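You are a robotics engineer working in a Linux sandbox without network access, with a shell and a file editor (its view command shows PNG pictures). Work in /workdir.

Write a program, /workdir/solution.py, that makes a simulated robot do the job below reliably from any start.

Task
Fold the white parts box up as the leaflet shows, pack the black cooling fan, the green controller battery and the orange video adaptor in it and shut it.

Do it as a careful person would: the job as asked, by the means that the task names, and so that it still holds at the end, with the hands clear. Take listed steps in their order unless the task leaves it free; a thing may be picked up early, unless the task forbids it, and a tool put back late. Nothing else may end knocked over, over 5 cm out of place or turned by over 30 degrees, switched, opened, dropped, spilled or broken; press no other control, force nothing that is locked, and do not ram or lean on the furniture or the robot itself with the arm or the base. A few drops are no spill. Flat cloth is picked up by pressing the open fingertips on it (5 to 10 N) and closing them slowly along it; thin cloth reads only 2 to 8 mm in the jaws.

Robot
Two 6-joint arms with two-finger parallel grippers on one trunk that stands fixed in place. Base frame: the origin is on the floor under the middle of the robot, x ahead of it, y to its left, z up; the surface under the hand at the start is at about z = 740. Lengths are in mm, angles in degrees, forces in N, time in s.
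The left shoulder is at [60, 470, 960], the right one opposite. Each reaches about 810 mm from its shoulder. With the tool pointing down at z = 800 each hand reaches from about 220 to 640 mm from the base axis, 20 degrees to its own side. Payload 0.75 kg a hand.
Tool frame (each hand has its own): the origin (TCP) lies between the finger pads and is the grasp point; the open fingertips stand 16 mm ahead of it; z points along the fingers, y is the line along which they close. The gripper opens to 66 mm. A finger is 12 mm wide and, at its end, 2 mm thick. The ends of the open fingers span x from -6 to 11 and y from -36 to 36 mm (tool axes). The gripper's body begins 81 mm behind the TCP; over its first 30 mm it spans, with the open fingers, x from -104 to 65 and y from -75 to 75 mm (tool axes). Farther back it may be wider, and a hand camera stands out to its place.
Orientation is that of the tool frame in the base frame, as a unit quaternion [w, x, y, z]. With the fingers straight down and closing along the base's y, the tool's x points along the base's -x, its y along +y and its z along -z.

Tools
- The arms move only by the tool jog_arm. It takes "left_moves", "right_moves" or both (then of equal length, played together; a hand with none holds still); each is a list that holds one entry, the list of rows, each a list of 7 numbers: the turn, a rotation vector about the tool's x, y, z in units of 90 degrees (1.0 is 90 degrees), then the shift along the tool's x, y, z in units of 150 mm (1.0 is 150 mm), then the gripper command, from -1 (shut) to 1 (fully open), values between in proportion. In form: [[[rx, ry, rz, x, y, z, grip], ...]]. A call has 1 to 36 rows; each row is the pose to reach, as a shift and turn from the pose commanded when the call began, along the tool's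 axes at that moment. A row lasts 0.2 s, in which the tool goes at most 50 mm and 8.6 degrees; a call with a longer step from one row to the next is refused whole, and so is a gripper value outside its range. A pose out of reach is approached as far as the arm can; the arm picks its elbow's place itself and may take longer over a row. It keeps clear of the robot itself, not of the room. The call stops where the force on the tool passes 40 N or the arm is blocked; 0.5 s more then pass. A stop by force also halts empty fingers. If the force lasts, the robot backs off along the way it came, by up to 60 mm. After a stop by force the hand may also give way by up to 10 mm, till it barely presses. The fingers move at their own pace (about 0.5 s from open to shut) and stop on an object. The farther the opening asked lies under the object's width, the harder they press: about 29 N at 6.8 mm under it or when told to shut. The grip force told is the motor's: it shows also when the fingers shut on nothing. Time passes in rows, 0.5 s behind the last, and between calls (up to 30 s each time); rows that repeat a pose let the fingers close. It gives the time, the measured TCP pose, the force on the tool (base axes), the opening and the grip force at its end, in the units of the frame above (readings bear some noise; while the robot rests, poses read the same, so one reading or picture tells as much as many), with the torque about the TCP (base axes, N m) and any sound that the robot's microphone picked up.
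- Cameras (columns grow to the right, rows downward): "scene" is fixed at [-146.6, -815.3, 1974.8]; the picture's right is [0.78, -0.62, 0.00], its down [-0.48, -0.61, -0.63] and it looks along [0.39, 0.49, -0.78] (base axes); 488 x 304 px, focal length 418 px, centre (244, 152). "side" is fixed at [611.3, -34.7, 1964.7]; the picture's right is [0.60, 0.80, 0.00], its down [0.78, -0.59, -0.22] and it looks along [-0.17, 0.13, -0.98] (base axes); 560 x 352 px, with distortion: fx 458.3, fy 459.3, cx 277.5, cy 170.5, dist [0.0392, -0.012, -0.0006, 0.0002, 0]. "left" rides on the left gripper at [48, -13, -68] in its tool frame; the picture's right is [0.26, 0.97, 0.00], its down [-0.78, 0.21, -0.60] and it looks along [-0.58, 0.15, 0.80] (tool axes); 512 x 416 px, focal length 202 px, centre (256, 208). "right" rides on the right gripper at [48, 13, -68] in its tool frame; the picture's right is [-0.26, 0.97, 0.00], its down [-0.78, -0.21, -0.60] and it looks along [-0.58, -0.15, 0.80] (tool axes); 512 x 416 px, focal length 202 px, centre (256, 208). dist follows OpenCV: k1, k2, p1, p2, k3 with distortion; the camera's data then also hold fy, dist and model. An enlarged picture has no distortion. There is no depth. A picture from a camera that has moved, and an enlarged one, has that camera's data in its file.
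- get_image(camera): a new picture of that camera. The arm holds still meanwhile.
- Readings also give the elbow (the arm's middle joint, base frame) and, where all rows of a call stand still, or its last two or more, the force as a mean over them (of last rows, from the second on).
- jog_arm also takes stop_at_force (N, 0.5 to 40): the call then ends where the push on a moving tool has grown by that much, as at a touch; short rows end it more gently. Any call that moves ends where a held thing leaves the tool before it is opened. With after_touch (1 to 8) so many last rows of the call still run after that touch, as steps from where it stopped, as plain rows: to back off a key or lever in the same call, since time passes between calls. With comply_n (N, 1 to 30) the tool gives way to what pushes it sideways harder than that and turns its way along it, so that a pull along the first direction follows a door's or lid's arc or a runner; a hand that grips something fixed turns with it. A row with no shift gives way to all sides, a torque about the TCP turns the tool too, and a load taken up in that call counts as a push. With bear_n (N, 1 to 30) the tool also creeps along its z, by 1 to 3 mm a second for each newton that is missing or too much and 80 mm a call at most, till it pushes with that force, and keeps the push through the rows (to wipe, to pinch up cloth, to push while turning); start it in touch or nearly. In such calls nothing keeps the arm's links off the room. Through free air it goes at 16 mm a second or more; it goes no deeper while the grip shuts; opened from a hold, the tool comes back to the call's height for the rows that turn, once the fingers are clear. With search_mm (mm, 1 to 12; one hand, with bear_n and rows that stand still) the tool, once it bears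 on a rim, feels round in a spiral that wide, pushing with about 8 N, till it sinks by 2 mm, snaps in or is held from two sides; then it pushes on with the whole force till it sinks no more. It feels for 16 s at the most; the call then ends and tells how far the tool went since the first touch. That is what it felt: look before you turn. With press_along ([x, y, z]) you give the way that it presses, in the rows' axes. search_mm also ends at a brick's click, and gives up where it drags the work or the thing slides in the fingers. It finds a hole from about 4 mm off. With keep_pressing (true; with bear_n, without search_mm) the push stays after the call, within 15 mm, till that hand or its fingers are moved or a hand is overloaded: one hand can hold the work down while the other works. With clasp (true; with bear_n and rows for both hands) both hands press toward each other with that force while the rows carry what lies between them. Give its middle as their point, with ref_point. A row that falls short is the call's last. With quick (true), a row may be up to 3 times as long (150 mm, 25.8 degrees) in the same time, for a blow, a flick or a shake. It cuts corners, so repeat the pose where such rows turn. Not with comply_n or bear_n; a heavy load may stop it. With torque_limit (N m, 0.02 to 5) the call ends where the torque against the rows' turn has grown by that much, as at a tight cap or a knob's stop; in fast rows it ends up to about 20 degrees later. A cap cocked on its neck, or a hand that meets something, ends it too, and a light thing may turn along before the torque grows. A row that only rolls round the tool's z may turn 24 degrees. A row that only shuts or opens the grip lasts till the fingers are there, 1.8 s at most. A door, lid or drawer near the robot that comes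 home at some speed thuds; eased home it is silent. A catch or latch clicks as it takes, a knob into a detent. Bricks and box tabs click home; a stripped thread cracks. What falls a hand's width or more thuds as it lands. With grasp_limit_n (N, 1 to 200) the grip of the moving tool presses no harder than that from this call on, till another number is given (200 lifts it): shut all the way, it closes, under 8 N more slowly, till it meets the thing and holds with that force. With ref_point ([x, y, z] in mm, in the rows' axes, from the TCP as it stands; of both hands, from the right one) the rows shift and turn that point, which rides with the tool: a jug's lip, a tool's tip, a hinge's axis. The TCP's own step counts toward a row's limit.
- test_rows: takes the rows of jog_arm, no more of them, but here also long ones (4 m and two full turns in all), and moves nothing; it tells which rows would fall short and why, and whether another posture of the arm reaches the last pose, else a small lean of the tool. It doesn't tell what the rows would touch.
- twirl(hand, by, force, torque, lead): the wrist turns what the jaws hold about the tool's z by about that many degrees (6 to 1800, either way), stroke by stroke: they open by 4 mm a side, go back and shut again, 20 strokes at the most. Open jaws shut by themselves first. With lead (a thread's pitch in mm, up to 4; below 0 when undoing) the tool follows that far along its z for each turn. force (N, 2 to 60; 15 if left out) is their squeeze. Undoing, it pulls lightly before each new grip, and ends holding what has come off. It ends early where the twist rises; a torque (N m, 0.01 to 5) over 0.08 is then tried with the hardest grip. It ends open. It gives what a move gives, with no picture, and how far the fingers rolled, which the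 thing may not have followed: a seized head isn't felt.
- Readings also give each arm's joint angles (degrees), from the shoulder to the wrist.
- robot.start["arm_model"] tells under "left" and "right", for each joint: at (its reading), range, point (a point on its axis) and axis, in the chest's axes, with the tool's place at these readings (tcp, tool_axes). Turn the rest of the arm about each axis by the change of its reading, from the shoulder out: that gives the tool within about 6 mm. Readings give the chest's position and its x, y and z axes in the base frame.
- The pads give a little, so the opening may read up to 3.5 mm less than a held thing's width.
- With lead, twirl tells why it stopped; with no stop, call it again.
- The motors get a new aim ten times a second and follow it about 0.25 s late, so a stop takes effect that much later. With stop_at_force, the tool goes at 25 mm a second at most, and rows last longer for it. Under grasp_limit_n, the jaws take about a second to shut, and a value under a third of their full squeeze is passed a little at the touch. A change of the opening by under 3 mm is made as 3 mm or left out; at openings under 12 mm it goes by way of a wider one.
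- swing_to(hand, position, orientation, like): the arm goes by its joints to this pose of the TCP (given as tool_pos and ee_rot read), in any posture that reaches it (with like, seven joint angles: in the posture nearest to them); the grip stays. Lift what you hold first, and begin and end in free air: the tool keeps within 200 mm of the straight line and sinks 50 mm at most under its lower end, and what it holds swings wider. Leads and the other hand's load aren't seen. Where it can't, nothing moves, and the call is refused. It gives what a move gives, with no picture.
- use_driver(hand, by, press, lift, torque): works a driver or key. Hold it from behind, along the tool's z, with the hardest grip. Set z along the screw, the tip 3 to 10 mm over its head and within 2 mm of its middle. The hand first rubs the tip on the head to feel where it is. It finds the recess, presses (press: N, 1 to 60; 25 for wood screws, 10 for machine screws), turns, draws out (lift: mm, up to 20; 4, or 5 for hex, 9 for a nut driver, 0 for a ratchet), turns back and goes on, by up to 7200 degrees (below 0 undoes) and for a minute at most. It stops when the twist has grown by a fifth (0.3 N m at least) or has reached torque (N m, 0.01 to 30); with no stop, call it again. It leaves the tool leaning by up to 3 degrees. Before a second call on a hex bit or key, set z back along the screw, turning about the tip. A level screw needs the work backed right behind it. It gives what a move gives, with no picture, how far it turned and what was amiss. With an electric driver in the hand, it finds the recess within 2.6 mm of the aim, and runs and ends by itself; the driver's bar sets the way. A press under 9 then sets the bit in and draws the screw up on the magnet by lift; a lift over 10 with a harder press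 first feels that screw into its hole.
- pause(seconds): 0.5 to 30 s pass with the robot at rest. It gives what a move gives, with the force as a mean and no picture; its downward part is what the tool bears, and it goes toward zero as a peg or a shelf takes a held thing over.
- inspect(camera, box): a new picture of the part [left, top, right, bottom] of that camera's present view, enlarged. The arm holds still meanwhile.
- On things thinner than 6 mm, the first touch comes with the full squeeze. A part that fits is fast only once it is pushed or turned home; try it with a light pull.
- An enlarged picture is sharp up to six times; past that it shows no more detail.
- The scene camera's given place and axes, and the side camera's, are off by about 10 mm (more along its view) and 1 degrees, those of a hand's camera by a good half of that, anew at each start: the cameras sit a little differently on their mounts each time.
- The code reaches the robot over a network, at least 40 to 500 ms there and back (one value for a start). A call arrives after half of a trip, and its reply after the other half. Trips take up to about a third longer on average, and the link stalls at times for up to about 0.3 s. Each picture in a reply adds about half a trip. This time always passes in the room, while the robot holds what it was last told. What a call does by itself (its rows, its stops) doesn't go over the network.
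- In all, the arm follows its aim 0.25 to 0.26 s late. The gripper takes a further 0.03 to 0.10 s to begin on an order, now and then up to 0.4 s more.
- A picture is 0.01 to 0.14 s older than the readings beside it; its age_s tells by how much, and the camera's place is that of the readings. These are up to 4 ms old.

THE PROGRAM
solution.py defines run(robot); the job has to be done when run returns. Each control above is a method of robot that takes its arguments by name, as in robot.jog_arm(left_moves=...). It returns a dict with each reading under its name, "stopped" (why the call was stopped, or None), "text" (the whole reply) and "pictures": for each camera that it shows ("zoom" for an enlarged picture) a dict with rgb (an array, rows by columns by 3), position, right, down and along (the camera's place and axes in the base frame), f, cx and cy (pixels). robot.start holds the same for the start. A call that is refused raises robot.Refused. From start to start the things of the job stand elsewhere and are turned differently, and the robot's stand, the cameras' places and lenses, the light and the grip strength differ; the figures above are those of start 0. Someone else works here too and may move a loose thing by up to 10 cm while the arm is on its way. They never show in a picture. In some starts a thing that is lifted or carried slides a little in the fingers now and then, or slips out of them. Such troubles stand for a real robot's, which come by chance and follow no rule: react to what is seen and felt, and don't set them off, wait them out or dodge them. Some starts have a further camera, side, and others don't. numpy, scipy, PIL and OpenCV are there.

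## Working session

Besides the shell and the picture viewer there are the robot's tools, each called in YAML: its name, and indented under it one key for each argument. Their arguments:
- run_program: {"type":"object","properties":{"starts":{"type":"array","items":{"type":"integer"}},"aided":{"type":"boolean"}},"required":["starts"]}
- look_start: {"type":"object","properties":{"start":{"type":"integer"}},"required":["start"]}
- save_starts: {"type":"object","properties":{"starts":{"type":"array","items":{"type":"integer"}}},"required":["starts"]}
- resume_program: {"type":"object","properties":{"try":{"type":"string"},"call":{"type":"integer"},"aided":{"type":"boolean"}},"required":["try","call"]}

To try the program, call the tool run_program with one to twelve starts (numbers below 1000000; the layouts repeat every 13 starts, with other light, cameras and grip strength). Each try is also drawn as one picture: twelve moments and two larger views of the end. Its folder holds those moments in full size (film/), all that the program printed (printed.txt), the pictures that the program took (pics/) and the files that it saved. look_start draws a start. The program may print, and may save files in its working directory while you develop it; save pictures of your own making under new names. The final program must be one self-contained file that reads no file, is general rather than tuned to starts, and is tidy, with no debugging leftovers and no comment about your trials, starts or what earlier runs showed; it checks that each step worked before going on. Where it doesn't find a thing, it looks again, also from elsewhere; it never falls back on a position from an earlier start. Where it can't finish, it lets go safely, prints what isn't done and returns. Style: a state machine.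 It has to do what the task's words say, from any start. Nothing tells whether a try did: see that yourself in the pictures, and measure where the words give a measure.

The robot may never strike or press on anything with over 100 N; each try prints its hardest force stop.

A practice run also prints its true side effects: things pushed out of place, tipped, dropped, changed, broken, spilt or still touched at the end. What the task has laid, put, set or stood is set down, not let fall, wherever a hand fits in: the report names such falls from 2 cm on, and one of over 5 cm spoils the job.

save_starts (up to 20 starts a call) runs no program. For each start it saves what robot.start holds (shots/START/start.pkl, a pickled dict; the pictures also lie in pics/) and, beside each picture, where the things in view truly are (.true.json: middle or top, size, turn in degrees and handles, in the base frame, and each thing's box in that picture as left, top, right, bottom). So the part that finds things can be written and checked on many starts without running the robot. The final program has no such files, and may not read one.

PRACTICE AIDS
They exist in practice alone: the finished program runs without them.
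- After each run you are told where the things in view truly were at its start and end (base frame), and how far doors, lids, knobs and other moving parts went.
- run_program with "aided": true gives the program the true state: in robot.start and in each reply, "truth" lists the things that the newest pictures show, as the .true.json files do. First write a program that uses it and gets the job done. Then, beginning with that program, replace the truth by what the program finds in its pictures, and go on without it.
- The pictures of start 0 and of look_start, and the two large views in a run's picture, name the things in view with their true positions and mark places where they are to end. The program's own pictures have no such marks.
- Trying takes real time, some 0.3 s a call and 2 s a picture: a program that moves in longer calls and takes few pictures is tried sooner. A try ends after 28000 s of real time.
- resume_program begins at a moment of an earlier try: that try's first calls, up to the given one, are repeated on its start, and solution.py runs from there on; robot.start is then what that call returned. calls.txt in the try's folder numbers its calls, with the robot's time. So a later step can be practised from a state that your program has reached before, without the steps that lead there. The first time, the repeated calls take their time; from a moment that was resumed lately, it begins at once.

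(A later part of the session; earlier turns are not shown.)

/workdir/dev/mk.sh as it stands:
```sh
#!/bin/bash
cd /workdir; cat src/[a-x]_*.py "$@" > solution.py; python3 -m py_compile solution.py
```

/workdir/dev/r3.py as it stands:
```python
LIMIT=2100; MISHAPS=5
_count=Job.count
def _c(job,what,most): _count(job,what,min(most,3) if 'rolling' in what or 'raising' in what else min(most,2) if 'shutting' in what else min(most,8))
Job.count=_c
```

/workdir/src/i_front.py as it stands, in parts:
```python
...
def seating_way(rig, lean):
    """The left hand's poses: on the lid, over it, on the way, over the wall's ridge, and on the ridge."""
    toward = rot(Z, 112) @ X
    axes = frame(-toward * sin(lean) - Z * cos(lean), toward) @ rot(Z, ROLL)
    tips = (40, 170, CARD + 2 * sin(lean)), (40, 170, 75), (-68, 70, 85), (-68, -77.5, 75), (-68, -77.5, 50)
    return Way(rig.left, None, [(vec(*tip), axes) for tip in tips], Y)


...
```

```bash
cd /workdir; sed -i 's/ @ rot(Z, ROLL)//' src/i_front.py; dev/mk.sh dev/r3.py; OMP_NUM_THREADS=1 python3 tmp/dry.py 2>&1 | sed -e 's/ skew 0//g; s/  */ /g; s/\[ /[/g; s/\. / /g; s/carry //g' | cut -c1-520
```

```text
0: 22s battery L lean 40 lift 26 to [330 -110.]; [Lpinch [420 240 -20.]]; fan R lean 0 lift 26 to [330 -250.]; [Lpinch [345 45 -15.]]; roll; [Lpinch [345 30 -5.]]; raise (-1, 1) -1; battery R lean 10 lift 58 to [318 63.]; [Lpinch [345 -15 -5.]]; adaptor R lean 10 lift 58 to [379 13.]; fan R lean 0 lift 58 to [335 -42.]; shut; DONE
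1: 19s adaptor R lean 30 lift 26 to [330 -280.]; [Rpush [432 180 8.]]; [Lpinch [405 210 10.]]; [Lpinch [405 210 -25.]]; [Lpinch [375 0 -10.]]; roll; raise (-1, 1) -1; battery R lean 10 lift 58 to [351 35.]; adaptor R lean 20 lift 58 to [411 25.]; fan R lean 0 lift 58 to [362 -27.]; shut; DONE
2: 41s [Rpush [544 300 177.]]; [Lpush [495 302 177.]]; [Lpinch [450 300 195.]]; [Lpinch [405 330 195.]]; [Lpinch [405 285 205.]]; battery R lean 0 lift 26 to [330 -250.]; fan R lean 0 lift 26 to [420 -250.]; [Lpinch [345 -15 280.]]; [Rpinch [360 -15 345.]]; roll; [Lpinch [360 -15 360.]]; raise (-1, 1) -1; battery R lean 0 lift 58 to [330 16.]; adaptor R lean 10 lift 58 to [391 16.]; fan R lean 0 lift 58 to [352 -43.]; shut; DONE
3: 20s adaptor L lean 30 lift 26 to [345 -140.]; [Lpinch [405 180 -25.]]; [Lpinch [390 195 -30.]]; fan R lean 0 lift 26 to [330 -250.]; [Lpinch [360 15 -15.]]; roll; [Lpinch [360 15 -5.]]; raise (-1, 1) -1; battery R lean 10 lift 58 to [333 48.]; adaptor R lean 20 lift 58 to [394 43.]; fan R lean 0 lift 58 to [350 -12.]; shut; DONE
4: 20s battery R lean 30 skew 40 lift 26 to [315 -295.]; [Lpinch [375 240 180.]]; [Lpinch [330 0 270.]]; [Rpinch [360 -15 345.]]; roll; [Lpinch [360 -15 360.]]; raise (-1, 1) -1; battery R lean 0 lift 58 to [330 16.]; adaptor R lean 10 lift 58 to [391 16.]; fan R lean 0 lift 58 to [352 -43.]; shut; DONE
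5: 20s [Lpinch [405 180 -25.]]; [Lpinch [390 195 -30.]]; [Lpinch [375 15 -10.]]; roll; raise (-1, 1) -1; [Lpinch [375 -15 -5.]]; battery R lean 0 lift 58 to [348 18.]; adaptor R lean 20 lift 58 to [409 13.]; fan R lean 0 lift 58 to [365 -42.]; shut; DONE
6: 22s battery R lean 40 skew 15 lift 26 to [330 -250.]; fan L lean 30 lift 26 to [330 -110.]; fan R lean 0 lift 26 to [420 -250.]; [Lpinch [405 -15 -15.]]; roll; [Lpinch [405 0 0.]]; raise (-1, 1) -1; [Rpinch [390 -45 0.]]; battery R lean 0 lift 58 to [360 -14.]; adaptor R lean 10 lift 58 to [421 -14.]; fan R lean 0 lift 58 to [382 -73.]; shut; DONE
7: 21s [Lpush [407 185 -20.]]; [Lpinch [375 180 -5.]]; [Lpinch [375 225 -15.]]; battery R lean 0 lift 26 to [330 -250.]; [Lpinch [375 0 -10.]]; roll; raise (-1, 1) -1; battery R lean 10 lift 58 to [351 35.]; adaptor R lean 20 lift 58 to [411 25.]; fan R lean 0 lift 58 to [362 -27.]; shut; DONE
8: 15s [Lpinch [405 180 -25.]]; [Lpinch [390 195 -30.]]; [Lpinch [360 30 -15.]]; roll; [Lpinch [360 30 0.]]; raise (-1, 1) -1; [Lpinch [360 -30 0.]]; battery R lean 0 lift 58 to [330 1.]; adaptor R lean 20 lift 58 to [391 1.]; fan R lean 0 lift 58 to [352 -58.]; shut; DONE
9: 20s fan R lean 40 skew 15 lift 58 to [330 -250.]; [Lpush [407 204 166.]]; [Lpinch [405 255 165.]]; [Lpinch [390 -15 340.]]; roll; [Lpinch [390 15 355.]]; raise (-1, 1) -1; [Lpinch [375 -30 355.]]; battery R lean 0 lift 58 to [348 3.]; adaptor R lean 10 lift 58 to [409 -2.]; fan R lean 0 lift 58 to [365 -57.]; shut; DONE
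10: 21s adaptor R lean 40 skew 28 lift 26 to [330 -250.]; [Lpush [421 190 15.]]; [Lpinch [420 210 -30.]]; battery R lean 0 lift 26 to [420 -250.]; [Lpinch [405 -30 -15.]]; roll; [Lpinch [405 0 0.]]; raise (-1, 1) -1; [Rpinch [375 -30 0.]]; battery R lean 0 lift 58 to [345 1.]; adaptor R lean 10 lift 58 to [406 1.]; fan R lean 0 lift 58 to [367 -58.]; shut; DONE
11: 17s [Lpinch [405 285 190.]]; [Lpinch [315 195 275.]]; [Lpinch [360 -15 325.]]; [Rpinch [360 -15 340.]]; roll; [Lpinch [375 45 355.]]; raise (-1, 1) -1; [Rpinch [345 -15 365.]]; battery R lean 20 lift 58 to [312 13.]; adaptor R lean 10 lift 58 to [373 19.]; fan R lean 0 lift 58 to [339 -44.]; shut; DONE
12: 18s [Lpinch [435 330 195.]]; [Lpinch [420 315 190.]]; [Lpinch [420 270 200.]]; battery R lean 0 lift 26 to [330 -250.]; [Lpinch [330 60 245.]]; [Lpinch [345 30 350.]]; roll; [Lpinch [345 30 340.]]; raise (-1, 1) -1; battery R lean 10 lift 58 to [327 69.]; adaptor R lean 20 lift 58 to [385 49.]; fan R lean 0 lift 58 to [328 6.]; [Lpinch [360 30 365.]]; shut; DONE
```

run_program:
  starts: [1,2,3,4,6,7,9,10]
  aided: true

```text
start 1: the program ran to its end; ended at 1935 s after 721 calls; force stops 0; side effects: none; picture: runs/097_start1/film.png
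truly, at the start (base frame, mm): white parts box middle [445.0, 85.0, 741.0], turned 8.0 degrees; black cooling fan middle [330.0, -191.0, 748.0], turned -58.0 degrees; white parts box inside top [445.0, 86.0, 743.0], turned 8.0 degrees; green controller battery middle [455.0, -177.0, 748.0], turned 96.0 degrees; orange video adaptor middle [597.0, -122.0, 748.0], turned -104.0 degrees; white parts box left side middle [337.0, 69.0, 741.0], turned to 0.0 degrees (shut 90.0, open 0.0); white parts box left back ear middle [323.0, 167.0, 741.0], turned to 0.0 degrees (shut 90.0, open 0.0); white parts box left front ear middle [351.0, -32.0, 741.0], turned to -0.0 degrees (shut 90.0, open 0.0); white parts box back wall middle [431.0, 183.0, 741.0], turned to -0.0 degrees (shut 90.0, open 0.0); white parts box front wall middle [459.0, -14.0, 741.0], turned to -0.0 degrees (shut 90.0, open 0.0); white parts box wall top middle [463.0, -39.0, 741.0], turned to -0.0 degrees (shut 90.0, open 0.0); white parts box left lid wing middle [319.0, 265.0, 741.0], turned to 0.0 degrees (shut 90.0, open 0.0); white parts box inner wall middle [466.0, -65.0, 741.0], turned to 0.0 degrees (shut 90.0, open 0.0); white parts box lid middle [418.0, 276.0, 741.0], turned to 0.0 degrees (shut 90.0, open 0.0); white parts box right side middle [553.0, 100.0, 741.0], turned to 0.0 degrees (shut 90.0, open 0.0); white parts box right back ear middle [539.0, 198.0, 741.0], turned to 0.0 degrees (shut 90.0, open 0.0)
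truly, at the end (base frame, mm): white parts box middle [387.0, -37.0, 741.0], turned 1.0 degrees; black cooling fan middle [379.0, -64.0, 751.0], turned -89.0 degrees; white parts box inside top [387.0, -36.0, 743.0], turned 1.0 degrees; green controller battery middle [356.0, -6.0, 751.0], turned 90.0 degrees; orange video adaptor middle [417.0, -10.0, 751.0], turned -89.0 degrees; red test plug middle [445.0, -362.0, 745.0], turned 90.0 degrees; green test plug middle [415.0, -338.0, 745.0], turned 90.0 degrees; yellow test plug middle [475.0, -354.0, 745.0], turned 90.0 degrees; white test plug middle [505.0, -346.0, 745.0], turned 90.0 degrees; black test plug middle [535.0, -338.0, 745.0], turned 90.0 degrees; blue test plug middle [565.0, -362.0, 745.0], turned 90.0 degrees; orange test plug middle [595.0, -354.0, 745.0], turned 90.0 degrees
truly, parts that move: white parts box left side turns from 90 (shut) to 0 (open) degrees: 0 at the start, 0 to 139.9 on the way, 89.5 at the end; white parts box left back ear turns from 90 (shut) to 0 (open) degrees: 0 at the start, -11.9 to 136.2 on the way, 89.6 at the end; white parts box left front ear turns from 90 (shut) to 0 (open) degrees: -0 at the start, -11.9 to 152.4 on the way, 89.6 at the end; white parts box back wall turns from 90 (shut) to 0 (open) degrees: -0 at the start, -1.1 to 90.6 on the way, 87.3 at the end; white parts box front wall turns from 90 (shut) to 0 (open) degrees: -0 at the start, -0.3 to 113.6 on the way, 89.5 at the end; white parts box wall top turns from 90 (shut) to 0 (open) degrees: -0 at the start, -0.5 to 79.6 on the way, 77.2 at the end; white parts box left lid wing turns from 90 (shut) to 0 (open) degrees: 0 at the start, 0 to 153.8 on the way, 89.2 at the end; white parts box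 inner wall turns from 90 (shut) to 0 (open) degrees: 0 at the start, 0 to 111.7 on the way, 101.6 at the end

start 2: the program ran to its end; ended at 1817 s after 552 calls; force stops 1, the hardest at 40 N; side effects: none; picture: runs/097_start2/film.png
truly, at the start (base frame, mm): white parts box middle [539.0, 210.0, 741.0], turned 177.0 degrees; black cooling fan middle [321.0, 30.0, 748.0], turned 1.0 degrees; white parts box inside top [539.0, 208.0, 743.0], turned 177.0 degrees; green controller battery middle [417.0, -127.0, 748.0], turned 180.0 degrees; orange video adaptor middle [530.0, -217.0, 748.0], turned 173.0 degrees; white parts box right back ear middle [425.0, 116.0, 741.0], turned to 0.0 degrees (shut 90.0, open 0.0); white parts box right side middle [430.0, 215.0, 741.0], turned to 0.0 degrees (shut 90.0, open 0.0); white parts box right lid wing middle [431.0, 18.0, 741.0], turned to 0.0 degrees (shut 90.0, open 0.0); white parts box right front ear middle [435.0, 316.0, 741.0], turned to -0.0 degrees (shut 90.0, open 0.0); green test plug middle [415.0, -338.0, 745.0], turned 90.0 degrees; white parts box back wall middle [534.0, 110.0, 741.0], turned to -0.0 degrees (shut 90.0, open 0.0); white parts box lid flap middle [526.0, -73.0, 741.0], turned to 0.0 degrees (shut 90.0, open 0.0); red test plug middle [445.0, -362.0, 745.0], turned 90.0 degrees; white parts box lid middle [530.0, 16.0, 741.0], turned to 0.0 degrees (shut 90.0, open 0.0); yellow test plug middle [475.0, -354.0, 745.0], turned 90.0 degrees; white test plug middle [505.0, -346.0, 745.0], turned 90.0 degrees
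truly, at the end (base frame, mm): white parts box middle [334.0, 57.0, 742.0], turned -65.0 degrees; black cooling fan middle [326.0, -252.0, 748.0], turned 0.0 degrees; white parts box inside top [335.0, 57.0, 743.0], turned -65.0 degrees; green controller battery middle [417.0, -127.0, 748.0], turned 180.0 degrees; orange video adaptor middle [530.0, -217.0, 748.0], turned 173.0 degrees; red test plug middle [445.0, -362.0, 745.0], turned 90.0 degrees; green test plug middle [415.0, -338.0, 745.0], turned 90.0 degrees; yellow test plug middle [475.0, -354.0, 745.0], turned 90.0 degrees; white test plug middle [505.0, -346.0, 745.0], turned 90.0 degrees; black test plug middle [535.0, -338.0, 745.0], turned 90.0 degrees; blue test plug middle [565.0, -362.0, 745.0], turned 90.0 degrees; white parts box left lid wing middle [469.0, 230.0, 742.0], turned to 0.6 degrees (shut 90.0, open 0.0); orange test plug middle [595.0, -354.0, 745.0], turned 90.0 degrees
truly, parts that move: white parts box right back ear turns from 90 (shut) to 0 (open) degrees: 0 at the start, -9 to 140.1 on the way, 78.8 at the end; white parts box right side turns from 90 (shut) to 0 (open) degrees: 0 at the start, 0 to 139.9 on the way, 82.2 at the end; white parts box right lid wing turns from 90 (shut) to 0 (open) degrees: 0 at the start, 0 to 1.7 on the way, 1.6 at the end; white parts box right front ear turns from 90 (shut) to 0 (open) degrees: -0 at the start, -8.7 to 129.1 on the way, 80.7 at the end; white parts box back wall turns from 90 (shut) to 0 (open) degrees: -0 at the start, -0.4 to 4.4 on the way, -0.1 at the end; white parts box lid flap turns from 90 (shut) to 0 (open) degrees: 0 at the start, -0.1 to 0 on the way, 0 at the end; white parts box lid turns from 90 (shut) to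 0 (open) degrees: 0 at the start, -0.1 to 3.9 on the way, 0.1 at the end; white parts box front wall turns from 90 (shut) to 0 (open) degrees: -0 at the start, -0.3 to 94 on the way, 49.9 at the end
Not done: stopped while rolling the inner wall in: dev stop

start 3: the program ran to its end; ended at 1200 s after 444 calls; force stops 1, the hardest at 40 N; side effects: none; picture: runs/097_start3/film.png
truly, at the start (base frame, mm): white parts box middle [308.0, 171.0, 741.0], turned -13.0 degrees; black cooling fan middle [280.0, -77.0, 748.0], turned -96.0 degrees; white parts box inside top [309.0, 173.0, 743.0], turned -13.0 degrees; green controller battery middle [512.0, -174.0, 748.0], turned -41.0 degrees; orange video adaptor middle [547.0, 8.0, 748.0], turned 144.0 degrees; white parts box right back ear middle [437.0, 243.0, 741.0], turned to 0.0 degrees (shut 90.0, open 0.0); white parts box right lid wing middle [449.0, 340.0, 741.0], turned to 0.0 degrees (shut 90.0, open 0.0); white parts box right side middle [415.0, 146.0, 741.0], turned to 0.0 degrees (shut 90.0, open 0.0); white parts box back wall middle [331.0, 268.0, 741.0], turned to -0.0 degrees (shut 90.0, open 0.0); white parts box lid middle [352.0, 359.0, 741.0], turned to 0.0 degrees (shut 90.0, open 0.0); white parts box lid flap middle [372.0, 447.0, 741.0], turned to 0.0 degrees (shut 90.0, open 0.0); white parts box inner wall middle [274.0, 24.0, 741.0], turned to 0.0 degrees (shut 90.0, open 0.0); white parts box right front ear middle [392.0, 47.0, 741.0], turned to -0.0 degrees (shut 90.0, open 0.0); white parts box wall top middle [280.0, 49.0, 741.0], turned to -0.0 degrees (shut 90.0, open 0.0); white parts box front wall middle [286.0, 74.0, 741.0], turned to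 -0.0 degrees (shut 90.0, open 0.0); leaflet middle [746.0, 180.0, 873.0], turned -85.0 degrees
truly, at the end (base frame, mm): white parts box middle [400.0, -10.0, 742.0], turned -15.0 degrees; black cooling fan middle [424.0, -251.0, 748.0], turned -91.0 degrees; white parts box inside top [401.0, -8.0, 743.0], turned -15.0 degrees; green controller battery middle [512.0, -174.0, 748.0], turned -41.0 degrees; orange video adaptor middle [336.0, -245.0, 748.0], turned 89.0 degrees; red test plug middle [445.0, -362.0, 745.0], turned 90.0 degrees; green test plug middle [415.0, -338.0, 745.0], turned 90.0 degrees; yellow test plug middle [475.0, -354.0, 745.0], turned 90.0 degrees; white test plug middle [505.0, -346.0, 745.0], turned 90.0 degrees; black test plug middle [535.0, -338.0, 745.0], turned 90.0 degrees; blue test plug middle [565.0, -362.0, 745.0], turned 90.0 degrees; white parts box lid flap middle [475.0, 263.0, 742.0], turned to 0.1 degrees (shut 90.0, open 0.0); orange test plug middle [595.0, -354.0, 745.0], turned 90.0 degrees; white parts box left lid wing middle [357.0, 206.0, 742.0], turned to 0.4 degrees (shut 90.0, open 0.0)
truly, parts that move: white parts box right back ear turns from 90 (shut) to 0 (open) degrees: 0 at the start, -15.4 to 135.1 on the way, 78.2 at the end; white parts box right lid wing turns from 90 (shut) to 0 (open) degrees: 0 at the start, 0 to 0.5 on the way, 0.4 at the end; white parts box right side turns from 90 (shut) to 0 (open) degrees: 0 at the start, 0 to 141.2 on the way, 82.8 at the end; white parts box back wall turns from 90 (shut) to 0 (open) degrees: -0 at the start, -0.2 to 1.4 on the way, -0.1 at the end; white parts box lid turns from 90 (shut) to 0 (open) degrees: 0 at the start, -0.1 to 0.2 on the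 way, 0.1 at the end; white parts box lid flap turns from 90 (shut) to 0 (open) degrees: 0 at the start, 0 to 0.1 on the way, 0.1 at the end; white parts box inner wall turns from 90 (shut) to 0 (open) degrees: 0 at the start, -10.8 to 100.8 on the way, 29 at the end; white parts box right front ear turns from 90 (shut) to 0 (open) degrees: -0 at the start, -15.4 to 143.8 on the way, 85.6 at the end
Not done: stopped while rolling the inner wall in: rolling the wall in did not work in 3 tries

start 4: the program ran to its end; ended at 1049 s after 353 calls; force stops 2, the hardest at 45 N; side effects: none; picture: runs/097_start4/film.png
truly, at the start (base frame, mm): white parts box middle [379.0, 241.0, 741.0], turned 158.0 degrees; black cooling fan middle [487.0, -197.0, 748.0], turned -34.0 degrees; white parts box inside top [378.0, 239.0, 743.0], turned 158.0 degrees; green controller battery middle [595.0, -99.0, 748.0], turned -70.0 degrees; orange video adaptor middle [350.0, -213.0, 748.0], turned 66.0 degrees; white parts box back wall middle [341.0, 149.0, 741.0], turned to -0.0 degrees (shut 90.0, open 0.0); white parts box lid flap middle [271.0, -21.0, 741.0], turned to 0.0 degrees (shut 90.0, open 0.0); white parts box left back ear middle [442.0, 108.0, 741.0], turned to 0.0 degrees (shut 90.0, open 0.0); white parts box left side middle [480.0, 199.0, 741.0], turned to 0.0 degrees (shut 90.0, open 0.0); white parts box right back ear middle [241.0, 191.0, 741.0], turned to 0.0 degrees (shut 90.0, open 0.0); white parts box right side middle [278.0, 283.0, 741.0], turned to 0.0 degrees (shut 90.0, open 0.0); white parts box lid middle [305.0, 62.0, 741.0], turned to 0.0 degrees (shut 90.0, open 0.0); white parts box left lid wing middle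 [396.0, 22.0, 741.0], turned to 0.0 degrees (shut 90.0, open 0.0); white parts box front wall middle [417.0, 333.0, 741.0], turned to -0.0 degrees (shut 90.0, open 0.0); white parts box left front ear middle [519.0, 293.0, 741.0], turned to -0.0 degrees (shut 90.0, open 0.0); white parts box wall top middle [427.0, 356.0, 741.0], turned to -0.0 degrees (shut 90.0, open 0.0)
truly, at the end (base frame, mm): white parts box middle [390.0, 266.0, 741.0], turned 171.0 degrees; black cooling fan middle [487.0, -197.0, 748.0], turned -34.0 degrees; white parts box inside top [390.0, 264.0, 743.0], turned 171.0 degrees; green controller battery middle [311.0, -286.0, 748.0], turned -104.0 degrees; orange video adaptor middle [350.0, -213.0, 748.0], turned 66.0 degrees; white parts box right front ear middle [339.0, 356.0, 770.0], turned to 75.7 degrees (shut 90.0, open 0.0); white parts box wall top middle [410.0, 384.0, 749.0], turned to 111.4 degrees (shut 90.0, open 0.0); white parts box inner wall middle [406.0, 361.0, 748.0], turned to 72.2 degrees (shut 90.0, open 0.0); white parts box front wall middle [406.0, 364.0, 744.0], turned to 5.8 degrees (shut 90.0, open 0.0); green test plug middle [415.0, -388.0, 745.0], turned 90.0 degrees; red test plug middle [445.0, -412.0, 745.0], turned 90.0 degrees; white parts box left front ear middle [471.0, 333.0, 773.0], turned to 77.6 degrees (shut 90.0, open 0.0); yellow test plug middle [475.0, -404.0, 745.0], turned 90.0 degrees; white parts box right side middle [299.0, 281.0, 763.0], turned to 75.5 degrees (shut 90.0, open 0.0); white test plug middle [505.0, -396.0, 745.0], turned 90.0 degrees; black test plug middle [535.0, -388.0, 745.0], turned 90.0 degrees
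truly, parts that move: white parts box back wall turns from 90 (shut) to 0 (open) degrees: -0 at the start, -1 to 10.3 on the way, 0 at the end; white parts box lid flap turns from 90 (shut) to 0 (open) degrees: 0 at the start, 0 to 0 on the way, 0 at the end; white parts box left back ear turns from 90 (shut) to 0 (open) degrees: 0 at the start, -13 to 136.8 on the way, 75.7 at the end; white parts box left side turns from 90 (shut) to 0 (open) degrees: 0 at the start, 0 to 140.5 on the way, 68.5 at the end; white parts box right back ear turns from 90 (shut) to 0 (open) degrees: 0 at the start, -6.3 to 142.1 on the way, 81.4 at the end; white parts box right side turns from 90 (shut) to 0 (open) degrees: 0 at the start, -0.1 to 138.2 on the way, 75.5 at the end; white parts box lid turns from 90 (shut) to 0 (open) degrees: 0 at the start, -0.4 to 0.2 on the way, -0 at the end; white parts box left lid wing turns from 90 (shut) to 0 (open) degrees: 0 at the start, 0 to 0.6 on the way, 0.5 at the end
Not done: stopped while creasing the inner wall: folding the inner did not work in 8 tries

start 6: the program ran to its end; ended at 954 s after 297 calls; force stops 3, the hardest at 40 N; side effects: none; picture: runs/097_start6/film.png
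truly, at the start (base frame, mm): white parts box middle [438.0, 322.0, 741.0], turned 6.0 degrees; black cooling fan middle [612.0, 115.0, 748.0], turned 32.0 degrees; white parts box inside top [437.0, 323.0, 743.0], turned 6.0 degrees; green controller battery middle [503.0, 26.0, 748.0], turned -79.0 degrees; orange video adaptor middle [541.0, -106.0, 748.0], turned -148.0 degrees; white parts box back wall middle [428.0, 420.0, 741.0], turned to 0.0 degrees (shut 90.0, open 0.0); white parts box left side middle [329.0, 311.0, 741.0], turned to 0.0 degrees (shut 90.0, open 0.0); white parts box front wall middle [447.0, 223.0, 741.0], turned to -0.0 degrees (shut 90.0, open 0.0); white parts box right side middle [546.0, 332.0, 741.0], turned to 0.0 degrees (shut 90.0, open 0.0); white parts box wall top middle [450.0, 197.0, 741.0], turned to 0.0 degrees (shut 90.0, open 0.0); white parts box left back ear middle [320.0, 409.0, 741.0], turned to 0.0 degrees (shut 90.0, open 0.0); white parts box left front ear middle [339.0, 210.0, 741.0], turned to -0.0 degrees (shut 90.0, open 0.0); white parts box right back ear middle [536.0, 430.0, 741.0], turned to 0.0 degrees (shut 90.0, open 0.0); white parts box inner wall middle [452.0, 172.0, 741.0], turned to 0.0 degrees (shut 90.0, open 0.0); white parts box right front ear middle [556.0, 231.0, 741.0], turned to -0.0 degrees (shut 90.0, open 0.0); green test plug middle [415.0, -238.0, 745.0], turned 90.0 degrees
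truly, at the end (base frame, mm): white parts box middle [386.0, 313.0, 742.0], turned -6.0 degrees; black cooling fan middle [323.0, -110.0, 748.0], turned 0.0 degrees; white parts box inside top [386.0, 315.0, 743.0], turned -6.0 degrees; green controller battery middle [329.0, -249.0, 748.0], turned -101.0 degrees; orange video adaptor middle [541.0, -106.0, 748.0], turned -148.0 degrees; white parts box left back ear middle [328.0, 398.0, 769.0], turned to 79.9 degrees (shut 90.0, open 0.0); white parts box left lid wing middle [309.0, 519.0, 742.0], turned to 0.2 degrees (shut 90.0, open 0.0); white parts box lid middle [407.0, 505.0, 742.0], turned to 0.0 degrees (shut 90.0, open 0.0); white parts box lid flap middle [417.0, 594.0, 742.0], turned to 0.0 degrees (shut 90.0, open 0.0); white parts box back wall middle [397.0, 412.0, 742.0], turned to -0.0 degrees (shut 90.0, open 0.0); white parts box left side middle [295.0, 323.0, 764.0], turned to 77.1 degrees (shut 90.0, open 0.0); white parts box right back ear middle [485.0, 380.0, 775.0], turned to 80.9 degrees (shut 90.0, open 0.0); white parts box right lid wing middle [506.0, 497.0, 742.0], turned to 0.9 degrees (shut 90.0, open 0.0); white parts box left front ear middle [313.0, 240.0, 770.0], turned to 73.9 degrees (shut 90.0, open 0.0); white parts box right side middle [491.0, 302.0, 754.0], turned to 33.3 degrees (shut 90.0, open 0.0); red test plug middle [445.0, -262.0, 745.0], turned 90.0 degrees
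truly, parts that move: white parts box back wall turns from 90 (shut) to 0 (open) degrees: 0 at the start, -0.3 to 0.2 on the way, -0 at the end; white parts box left side turns from 90 (shut) to 0 (open) degrees: 0 at the start, 0 to 144 on the way, 77.1 at the end; white parts box front wall turns from 90 (shut) to 0 (open) degrees: -0 at the start, -0.1 to 0.9 on the way, -0 at the end; white parts box right side turns from 90 (shut) to 0 (open) degrees: 0 at the start, 0 to 145.1 on the way, 33.3 at the end; white parts box wall top turns from 90 (shut) to 0 (open) degrees: 0 at the start, -0.1 to 1 on the way, 0.9 at the end; white parts box left back ear turns from 90 (shut) to 0 (open) degrees: 0 at the start, -17.3 to 140.8 on the way, 79.9 at the end; white parts box left front ear turns from 90 (shut) to 0 (open) degrees: -0 at the start, -16.9 to 131.4 on the way, 73.9 at the end; white parts box right back ear turns from 90 (shut) to 0 (open) degrees: 0 at the start, -24.4 to 140.2 on the way, 80.9 at the end
Not done: stopped while folding the ears in: folding the front ear+ did not work in 8 tries

start 7: the program ran to its end; ended at 1664 s after 477 calls; force stops 1, the hardest at 40 N; side effects: none; picture: runs/097_start7/film.png
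truly, at the start (base frame, mm): white parts box middle [442.0, 172.0, 741.0], turned -20.0 degrees; black cooling fan middle [515.0, -194.0, 748.0], turned -61.0 degrees; white parts box inside top [442.0, 173.0, 743.0], turned -20.0 degrees; green controller battery middle [436.0, -111.0, 748.0], turned 60.0 degrees; orange video adaptor middle [602.0, -276.0, 748.0], turned 136.0 degrees; white parts box left front ear middle [304.0, 113.0, 741.0], turned to -0.0 degrees (shut 90.0, open 0.0); white parts box left side middle [339.0, 209.0, 741.0], turned to 0.0 degrees (shut 90.0, open 0.0); white parts box front wall middle [408.0, 78.0, 741.0], turned to -0.0 degrees (shut 90.0, open 0.0); white parts box wall top middle [399.0, 54.0, 741.0], turned to 0.0 degrees (shut 90.0, open 0.0); white parts box inner wall middle [390.0, 30.0, 741.0], turned to 0.0 degrees (shut 90.0, open 0.0); green test plug middle [415.0, -388.0, 745.0], turned 90.0 degrees; white parts box left back ear middle [373.0, 302.0, 741.0], turned to 0.0 degrees (shut 90.0, open 0.0); white parts box right front ear middle [509.0, 39.0, 741.0], turned to -0.0 degrees (shut 90.0, open 0.0); white parts box back wall middle [476.0, 265.0, 741.0], turned to -0.0 degrees (shut 90.0, open 0.0); red test plug middle [445.0, -412.0, 745.0], turned 90.0 degrees; white parts box right side middle [544.0, 134.0, 741.0], turned to 0.0 degrees (shut 90.0, open 0.0)
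truly, at the end (base frame, mm): white parts box middle [413.0, 19.0, 742.0], turned -64.0 degrees; black cooling fan middle [515.0, -194.0, 748.0], turned -61.0 degrees; white parts box inside top [414.0, 19.0, 743.0], turned -64.0 degrees; green controller battery middle [329.0, -247.0, 748.0], turned 90.0 degrees; orange video adaptor middle [602.0, -276.0, 748.0], turned 136.0 degrees; red test plug middle [445.0, -412.0, 745.0], turned 90.0 degrees; green test plug middle [415.0, -388.0, 745.0], turned 90.0 degrees; yellow test plug middle [475.0, -404.0, 745.0], turned 90.0 degrees; white test plug middle [505.0, -396.0, 745.0], turned 90.0 degrees; black test plug middle [535.0, -388.0, 745.0], turned 90.0 degrees; blue test plug middle [565.0, -412.0, 745.0], turned 90.0 degrees; orange test plug middle [595.0, -404.0, 745.0], turned 90.0 degrees
truly, parts that move: white parts box left front ear turns from 90 (shut) to 0 (open) degrees: -0 at the start, -13.8 to 143.4 on the way, 82.2 at the end; white parts box left side turns from 90 (shut) to 0 (open) degrees: 0 at the start, 0 to 142.8 on the way, 83.3 at the end; white parts box front wall turns from 90 (shut) to 0 (open) degrees: -0 at the start, -0.3 to 93.9 on the way, 52.4 at the end; white parts box wall top turns from 90 (shut) to 0 (open) degrees: 0 at the start, -0.8 to 67.8 on the way, 36.7 at the end; white parts box inner wall turns from 90 (shut) to 0 (open) degrees: 0 at the start, -0.1 to 123 on the way, 69 at the end; white parts box left back ear turns from 90 (shut) to 0 (open) degrees: 0 at the start, -14.1 to 136.9 on the way, 78.5 at the end; white parts box right front ear turns from 90 (shut) to 0 (open) degrees: -0 at the start, -9.3 to 136.7 on the way, 80.1 at the end; white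 parts box back wall turns from 90 (shut) to 0 (open) degrees: -0 at the start, -0.4 to 2.9 on the way, -0 at the end
Not done: stopped while rolling the inner wall in: dev stop

start 9: the program ran to its end; ended at 1040 s after 282 calls; force stops 0; side effects: parts box is still touched; picture: runs/097_start9/film.png
truly, at the start (base frame, mm): white parts box middle [515.0, 177.0, 741.0], turned 166.0 degrees; black cooling fan middle [688.0, -180.0, 748.0], turned -96.0 degrees; white parts box inside top [515.0, 175.0, 743.0], turned 166.0 degrees; green controller battery middle [473.0, -189.0, 748.0], turned 159.0 degrees; orange video adaptor middle [593.0, -197.0, 748.0], turned 52.0 degrees; white parts box right back ear middle [386.0, 107.0, 741.0], turned to 0.0 degrees (shut 90.0, open 0.0); white parts box right side middle [409.0, 203.0, 741.0], turned to 0.0 degrees (shut 90.0, open 0.0); white parts box right lid wing middle [372.0, 10.0, 741.0], turned to 0.0 degrees (shut 90.0, open 0.0); white parts box back wall middle [492.0, 81.0, 741.0], turned to -0.0 degrees (shut 90.0, open 0.0); white parts box lid middle [469.0, -11.0, 741.0], turned to 0.0 degrees (shut 90.0, open 0.0); white parts box right front ear middle [434.0, 302.0, 741.0], turned to -0.0 degrees (shut 90.0, open 0.0); white parts box lid flap middle [448.0, -98.0, 741.0], turned to 0.0 degrees (shut 90.0, open 0.0); white parts box front wall middle [539.0, 274.0, 741.0], turned to -0.0 degrees (shut 90.0, open 0.0); white parts box left back ear middle [598.0, 55.0, 741.0], turned to 0.0 degrees (shut 90.0, open 0.0); white parts box wall top middle [545.0, 299.0, 741.0], turned to -0.0 degrees (shut 90.0, open 0.0); white parts box left lid wing middle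 [565.0, -37.0, 741.0], turned to 0.0 degrees (shut 90.0, open 0.0)
truly, at the end (base frame, mm): white parts box middle [273.0, 204.0, 788.0], turned -124.0 degrees; black cooling fan middle [331.0, -253.0, 748.0], turned -90.0 degrees; white parts box inside top [275.0, 203.0, 788.0], turned -124.0 degrees; green controller battery middle [473.0, -189.0, 748.0], turned 159.0 degrees; orange video adaptor middle [593.0, -197.0, 748.0], turned 52.0 degrees; white parts box left front ear middle [267.0, 283.0, 858.0], turned to 74.6 degrees (shut 90.0, open 0.0); white parts box inner wall middle [173.0, 271.0, 878.0], turned to 0.0 degrees (shut 90.0, open 0.0); white parts box left side middle [334.0, 271.0, 806.0], turned to 82.3 degrees (shut 90.0, open 0.0); white parts box wall top middle [190.0, 260.0, 863.0], turned to 0.3 degrees (shut 90.0, open 0.0); white parts box front wall middle [207.0, 248.0, 848.0], turned to -0.8 degrees (shut 90.0, open 0.0); green test plug middle [465.0, -388.0, 745.0], turned 90.0 degrees; red test plug middle [495.0, -412.0, 745.0], turned 90.0 degrees; yellow test plug middle [525.0, -404.0, 745.0], turned 90.0 degrees; white test plug middle [555.0, -396.0, 745.0], turned 90.0 degrees; white parts box right front ear middle [199.0, 175.0, 859.0], turned to 78.3 degrees (shut 90.0, open 0.0); white parts box left back ear middle [374.0, 215.0, 760.0], turned to 76.8 degrees (shut 90.0, open 0.0)
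truly, parts that move: white parts box right back ear turns from 90 (shut) to 0 (open) degrees: 0 at the start, -5.7 to 135.6 on the way, 78 at the end; white parts box right side turns from 90 (shut) to 0 (open) degrees: 0 at the start, 0 to 136.6 on the way, 74.6 at the end; white parts box right lid wing turns from 90 (shut) to 0 (open) degrees: 0 at the start, 0 to 0.8 on the way, 0.8 at the end; white parts box back wall turns from 90 (shut) to 0 (open) degrees: -0 at the start, -0 to 80.5 on the way, 37.6 at the end; white parts box lid turns from 90 (shut) to 0 (open) degrees: 0 at the start, -0.4 to 0.6 on the way, -0.4 at the end; white parts box right front ear turns from 90 (shut) to 0 (open) degrees: -0 at the start, -5.7 to 139.3 on the way, 78.3 at the end; white parts box lid flap turns from 90 (shut) to 0 (open) degrees: 0 at the start, 0 to 0.1 on the way, 0.1 at the end; white parts box front wall turns from 90 (shut) to 0 (open) degrees: -0 at the start, -1.1 to 0.4 on the way, -0.8 at the end
Not done: stopped while folding the ears in: dev stop

start 10: the program ran to its end; ended at 513 s after 181 calls; force stops 0; side effects: none; picture: runs/097_start10/film.png
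truly, at the start (base frame, mm): white parts box middle [524.0, 217.0, 741.0], turned 15.0 degrees; black cooling fan middle [529.0, -228.0, 748.0], turned 99.0 degrees; white parts box inside top [524.0, 218.0, 743.0], turned 15.0 degrees; green controller battery middle [368.0, -110.0, 748.0], turned -175.0 degrees; orange video adaptor middle [650.0, -188.0, 748.0], turned 102.0 degrees; white parts box left side middle [419.0, 188.0, 741.0], turned to 0.0 degrees (shut 90.0, open 0.0); white parts box left front ear middle [446.0, 90.0, 741.0], turned to -0.0 degrees (shut 90.0, open 0.0); white parts box left back ear middle [393.0, 283.0, 741.0], turned to 0.0 degrees (shut 90.0, open 0.0); green test plug middle [415.0, -338.0, 745.0], turned 90.0 degrees; white parts box front wall middle [551.0, 121.0, 741.0], turned to -0.0 degrees (shut 90.0, open 0.0); white parts box wall top middle [557.0, 96.0, 741.0], turned to 0.0 degrees (shut 90.0, open 0.0); white parts box inner wall middle [564.0, 71.0, 741.0], turned to 0.0 degrees (shut 90.0, open 0.0); red test plug middle [445.0, -362.0, 745.0], turned 90.0 degrees; white parts box back wall middle [498.0, 312.0, 741.0], turned to 0.0 degrees (shut 90.0, open 0.0); white test plug middle [505.0, -346.0, 745.0], turned 90.0 degrees; white parts box left lid wing middle [377.0, 380.0, 741.0], turned to 0.0 degrees (shut 90.0, open 0.0)
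truly, at the end (base frame, mm): white parts box middle [413.0, 226.0, 741.0], turned 18.0 degrees; black cooling fan middle [529.0, -228.0, 748.0], turned 99.0 degrees; white parts box inside top [412.0, 228.0, 743.0], turned 18.0 degrees; green controller battery middle [368.0, -110.0, 748.0], turned -175.0 degrees; orange video adaptor middle [341.0, -229.0, 748.0], turned 67.0 degrees; white parts box lid flap middle [326.0, 495.0, 742.0], turned to 0.0 degrees (shut 90.0, open 0.0); white parts box lid middle [353.0, 410.0, 742.0], turned to 0.0 degrees (shut 90.0, open 0.0); white parts box right lid wing middle [447.0, 443.0, 742.0], turned to 0.2 degrees (shut 90.0, open 0.0); white parts box left lid wing middle [258.0, 382.0, 742.0], turned to 0.1 degrees (shut 90.0, open 0.0); red test plug middle [445.0, -362.0, 745.0], turned 90.0 degrees; green test plug middle [415.0, -338.0, 745.0], turned 90.0 degrees; white parts box left back ear middle [297.0, 292.0, 764.0], turned to 0.1 degrees (shut 90.0, open 0.0); white parts box back wall middle [382.0, 321.0, 741.0], turned to -0.0 degrees (shut 90.0, open 0.0); yellow test plug middle [475.0, -354.0, 745.0], turned 90.0 degrees; white parts box right back ear middle [485.0, 353.0, 749.0], turned to 0.4 degrees (shut 90.0, open 0.0); white test plug middle [505.0, -346.0, 745.0], turned 90.0 degrees
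truly, parts that move: white parts box left side turns from 90 (shut) to 0 (open) degrees: 0 at the start, 0 to 138.6 on the way, 79.9 at the end; white parts box left front ear turns from 90 (shut) to 0 (open) degrees: -0 at the start, -8.7 to 0.1 on the way, 0.1 at the end; white parts box left back ear turns from 90 (shut) to 0 (open) degrees: 0 at the start, -8.6 to 0.1 on the way, 0.1 at the end; white parts box front wall turns from 90 (shut) to 0 (open) degrees: -0 at the start, -0 to 0.4 on the way, 0.2 at the end; white parts box wall top turns from 90 (shut) to 0 (open) degrees: 0 at the start, -0.1 to 0 on the way, -0.1 at the end; white parts box inner wall turns from 90 (shut) to 0 (open) degrees: 0 at the start, 0 to 0 on the way, -0 at the end; white parts box back wall turns from 90 (shut) to 0 (open) degrees: 0 at the start, -0.2 to 0.2 on the way, -0 at the end; white parts box left lid wing turns from 90 (shut) to 0 (open) degrees: 0 at the start, 0 to 0.1 on the way, 0.1 at the end
Not done: stopped while folding the sides up: folding the side+ did not work in 8 tries
```

```bash
cd /workdir; cat > tmp/s.sh <<'E'
#!/bin/bash
# s.sh run start from to [extra exclude pattern]: log between these times, shortened
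cd /workdir; awk -v a=$3 -v b=$4 '{ if ($1 ~ /^[0-9]+s$/) t=$1+0; if (t>=a && t<=b) print }' runs/$1_start$2/log.txt | grep -v -E "STATE|A inside|released|nudged|planned|drawn|level|items|closed|left the tool|${5:-zzzz}" | sed -e 's/  */ /g; s/\[ /[/g; s/front ear/fe/g; s/back ear/be/g; s/, 74[012]\]/]/; s/REJECTED/REJ/' | cut -c1-${W:-170}
E
chmod +x tmp/s.sh; tmp/s.sh 097 1 1040 2000 "see #[0-9]+ hov|taken|carried|down:" | awk '!/ see /||/WRONG|REJ/' | tail -62
```

```text
1120s #410 held: [370, 6] -10 | l e[0.3 -0.5 -2. ] F[2 0 14] w0.0 g22.1
1155s #435 pinched: [373, 8] -10 side+=88 fe-=90 front=90 top=69 inner=111 | r e[-6. 5.9 -1.6] F[4 10 -6] w8.6 g10.5 || e[2.6 1.2 -1.8] F[3 0 14]
1168s #444 held: [380, 1, 744] -10 t2 side-=88 | l e[1.3 -0.9 -0. ] F[0 1 15] w0.0 g22.3
1171s #447 pressed 20: [380, 1, 744] -10 t2 top=75 inner=106 | l e[1.3 -0.4 -0.8] F[4 -4 19] w0.0 g21.8
1173s #449 pressed 25: [380, 1, 744] -10 t2 top=79 inner=102 | l e[1.2 -0.2 -1.3] F[4 -6 22] w0.0 g22.5
 !! #450 heard: click, click F[2.4 -1.9 20.9] [5.6 6.7 -4.2]
1176s #452 pressed 29: [380, 1, 744] -10 t2 | l e[1.3 -0.1 -1.5] F[0 0 27] w0.0 g22.3
1185s #456 held: [379, 1, 744] -10 t2 | l e[0.3 0.3 -1.7] F[-2 0 14] w0.0 g22.2
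1210s #464 --- wing- left 1 at 0: [379, 1] -10 
1230s #472 cranked: [380, 3] -11 wing-=32 | l e[3.8 5. -6.3] F[-6 3 3] w23.4 g0.1
1245s #477 --- wing- left 1 at 32: [380, 3] -11 
1265s #483 cranked: [390, 5] -12 wing-=124 | l e[3.3 4.2 -4.9] F[-3 2 3] w3.8 g6.0
1274s see #486 n351 0.84 d[-0.2 0.1] -0.1 wing-=70-0 REJ ['wing-']
1288s #490 --- wing- left 1 at 70: [391, 6] -12 
1300s #495 folded: [393, 5] -13 wing-=145 | l e[-0.2 0.4 -0.2] F[-14 7 6] w23.9 g1.4
1311s #499 --- slide left pinch [-87.3 0. 25.9] to [390. 0. 5.]: [395, 5] -13 
1339s #508 --- wing+ left 1 at 1: [387, 5] 5 
1357s #515 cranked: [385, 4] 6 wing+=74 | l e[-2.2 0.8 -0.8] F[8 -2 18] w46.6 g8.0
 !! #516 left hand out of reach: row 1 (row 1: the arm can't take that pose from this posture; short by 0.0 mm and 4.0 degrees) F[0.3 0.2 -1. ] [0.6 1.2 1. ]
1368s #521 --- wing+ left 1 at 38: [379, 3] 8 
1380s #526 folded: [377, 2] 8 wing+=105 | l e[-1. 0.6 0.4] F[9 -2 20] w28.3 g0.0
1390s see #530 n404 0.81 d[1.8 1.8] 0.2 wing+=58-1 REJ ['wing+']
1401s #534 --- wing+ left 1 at 57: [372, 2] 8 
1413s #539 folded: [371, 1] 9 wing+=155 | l e[-1.6 0.4 -1.5] F[10 -3 19] w20.7 g0.3
1430s #545 --- wing+ left 1 at 70: [370, 4] 9 
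1443s #550 folded: [369, 4] 9 wing+=89 wing-=76 | l e[-3.4 -0.3 -2.2] F[8 0 21] w18.2 g0.0
1460s #556 --- wing+ left 1 at 70: [368, 7] 9 
1477s #561 folded: [364, 5] 10 wing+=156 | l e[-1.5 0.2 -1.4] F[8 0 20] w17.6 g0.1
1488s see #565 n483 0.84 d[0.8 0.4] -0.6 wing+=91-1 REJ ['wing+']
1494s #567 --- slide right pinch [-87.2 0. 25.9] to [435. 0. 5.]: [359, 6] 11 
1535s #578 --- wing- left 1 at 74: [432, 6] 6 
1547s #583 folded: [432, 5] 5 wing+=89 wing-=154 | l e[-1.2 0.6 -1.3] F[-10 2 15] w20.0 g0.0
1563s #589 --- flap left 1 at 1: [434, 6] 5 
1580s #595 cranked: [434, -8] 5 flap=53 | l e[-1. -0.5 -3.3] F[2 2 10] w38.9 g0.7
1588s see #598 n412 0.73 d[-0.3 1.4] 0.0 front=90+5 flap=34-13 REJ ['flap']
1612s #602 --- flap left 1 at 36: [433, -15] 5 
1623s #607 folded: [434, -28] 5 flap=79 | l e[1.3 7. 0.5] F[-8 14 23] w27.7 g0.1
1640s #613 --- flap left 1 at 43: [433, -31] 5 
1651s #618 folded: [433, -33] 5 flap=113 | l e[0.3 0. 0.1] F[-5 10 21] w24.7 g0.1
1663s #622 --- slide right pinch [-87.1 0. 25.9] to [390. -30. 0.]: [433, -35] 5 
1691s #630 --- raise (-1, 1) -1: [387, -26] 0 
1709s #636 held: [388, -25] 0 | r e[-1.8 1. -0.6] F[-1 -2 19] w0.0 g21.4
1722s #640 lifted: [388, -24] 1 top=77 back=17 | l e[0.3 2.6 -1.7] F[-6 9 0] w29.5 g0.0 || e[-1.6 1.4 -0.7] F[-3 -2 19]
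1744s #646 up: [388, -24] 1 lid=33 flap=61 | l e[2.7 2.1 -1. ] F[-7 7 4] w49.7 g0.1 || e[-1.4 1.5 -0.7] F[-2 0 18]
1782s #656 --- carry battery right lean 0 skew 0 lift 58 to [361.1 1.2]: [388, -25] 0 be+=82 back=31
1802s #664 --- carry adaptor right lean 10 skew 0 lift 58 to [422.1 1.3]: [388, -25] 0 
1818s #672 --- carry fan right lean 0 skew 0 lift 58 to [383.2 -57.8]: [388, -25] 0 
1836s #682 --- shut: [388, -25] 0 
1854s #688 over: [388, -24] 0 be+=90 back=91 lid=66 | l e[3.1 2.1 1. ] F[-6 9 5] w49.7 g0.2
1862s #694 flap: [389, -26] 1 flap=71 | r e[2.2 -1.1 -0.4] F[1 -4 0] w50.0 g0.4
1868s #699 flap: [390, -27] 0 lid=63 flap=86 | r e[2.1 -2.4 -0.8] F[-2 -7 -1] w49.7 g0.1
1872s #703 flap: [390, -28] 0 flap=102 | r e[0.6 0.6 0.5] F[-2 -8 0] w49.9 g0.0
1875s #705 pinned: [390, -28] 0 back=88 lid=73 flap=108 | r e[-1.8 3.5 0. ] F[3 -1 9] w49.7 g0.0
1878s #706 entered: [390, -28] 0 back=90 flap=110 | l e[6.1 1. 11.1] F[-11 18 17] w50.6 g2.8 || e[-1.5 2.8 -0.2] F[4 -1 11]
1881s #708 down 176 58.3: [387, -38] 1 be-=89 back=86 lid=85 flap=91 | l e[1. -4.4 5.3] F[-5 5 6] w49.5 g0.0
1883s #709 down 178 56.8: [387, -38] 1 lid=87 | l e[0.9 -4.4 6.1] F[-4 4 6] w49.5 g0.1
1884s #710 down 180 55.1: [387, -38] 1 | l e[1. -4.4 6.6] F[-4 4 7] w49.5 g0.0
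1885s #711 down 182 52.6: [387, -38] 0 lid=91 flap=88 | l e[0.9 -4.6 6.4] F[-5 5 7] w49.5 g0.0
1886s #712 down 184 50.9: [387, -38] 0 | l e[1.1 -5. 6.9] F[-1 2 7] w49.7 g0.3
1888s #713 down 186 48.9: [387, -38] 0 side+=90 lid=94 flap=85 | l e[1.2 -5.1 7.2] F[-2 3 7] w49.7 g0.5
1902s see #718 n329 0.69 d[2.7 -0.7] -0.8 be+=90-8 be-=90-11 back=87-1 lid=94+0 wing-=89+4 flap=85+5 REJ []
1923s see #720 n349 0.81 d[0.5 -0.2] -0.8 be+=90-9 be-=90-9 inner=179+7 back=87-1 lid=94+1 wing-=89+4 flap=85+5 WRONG
```

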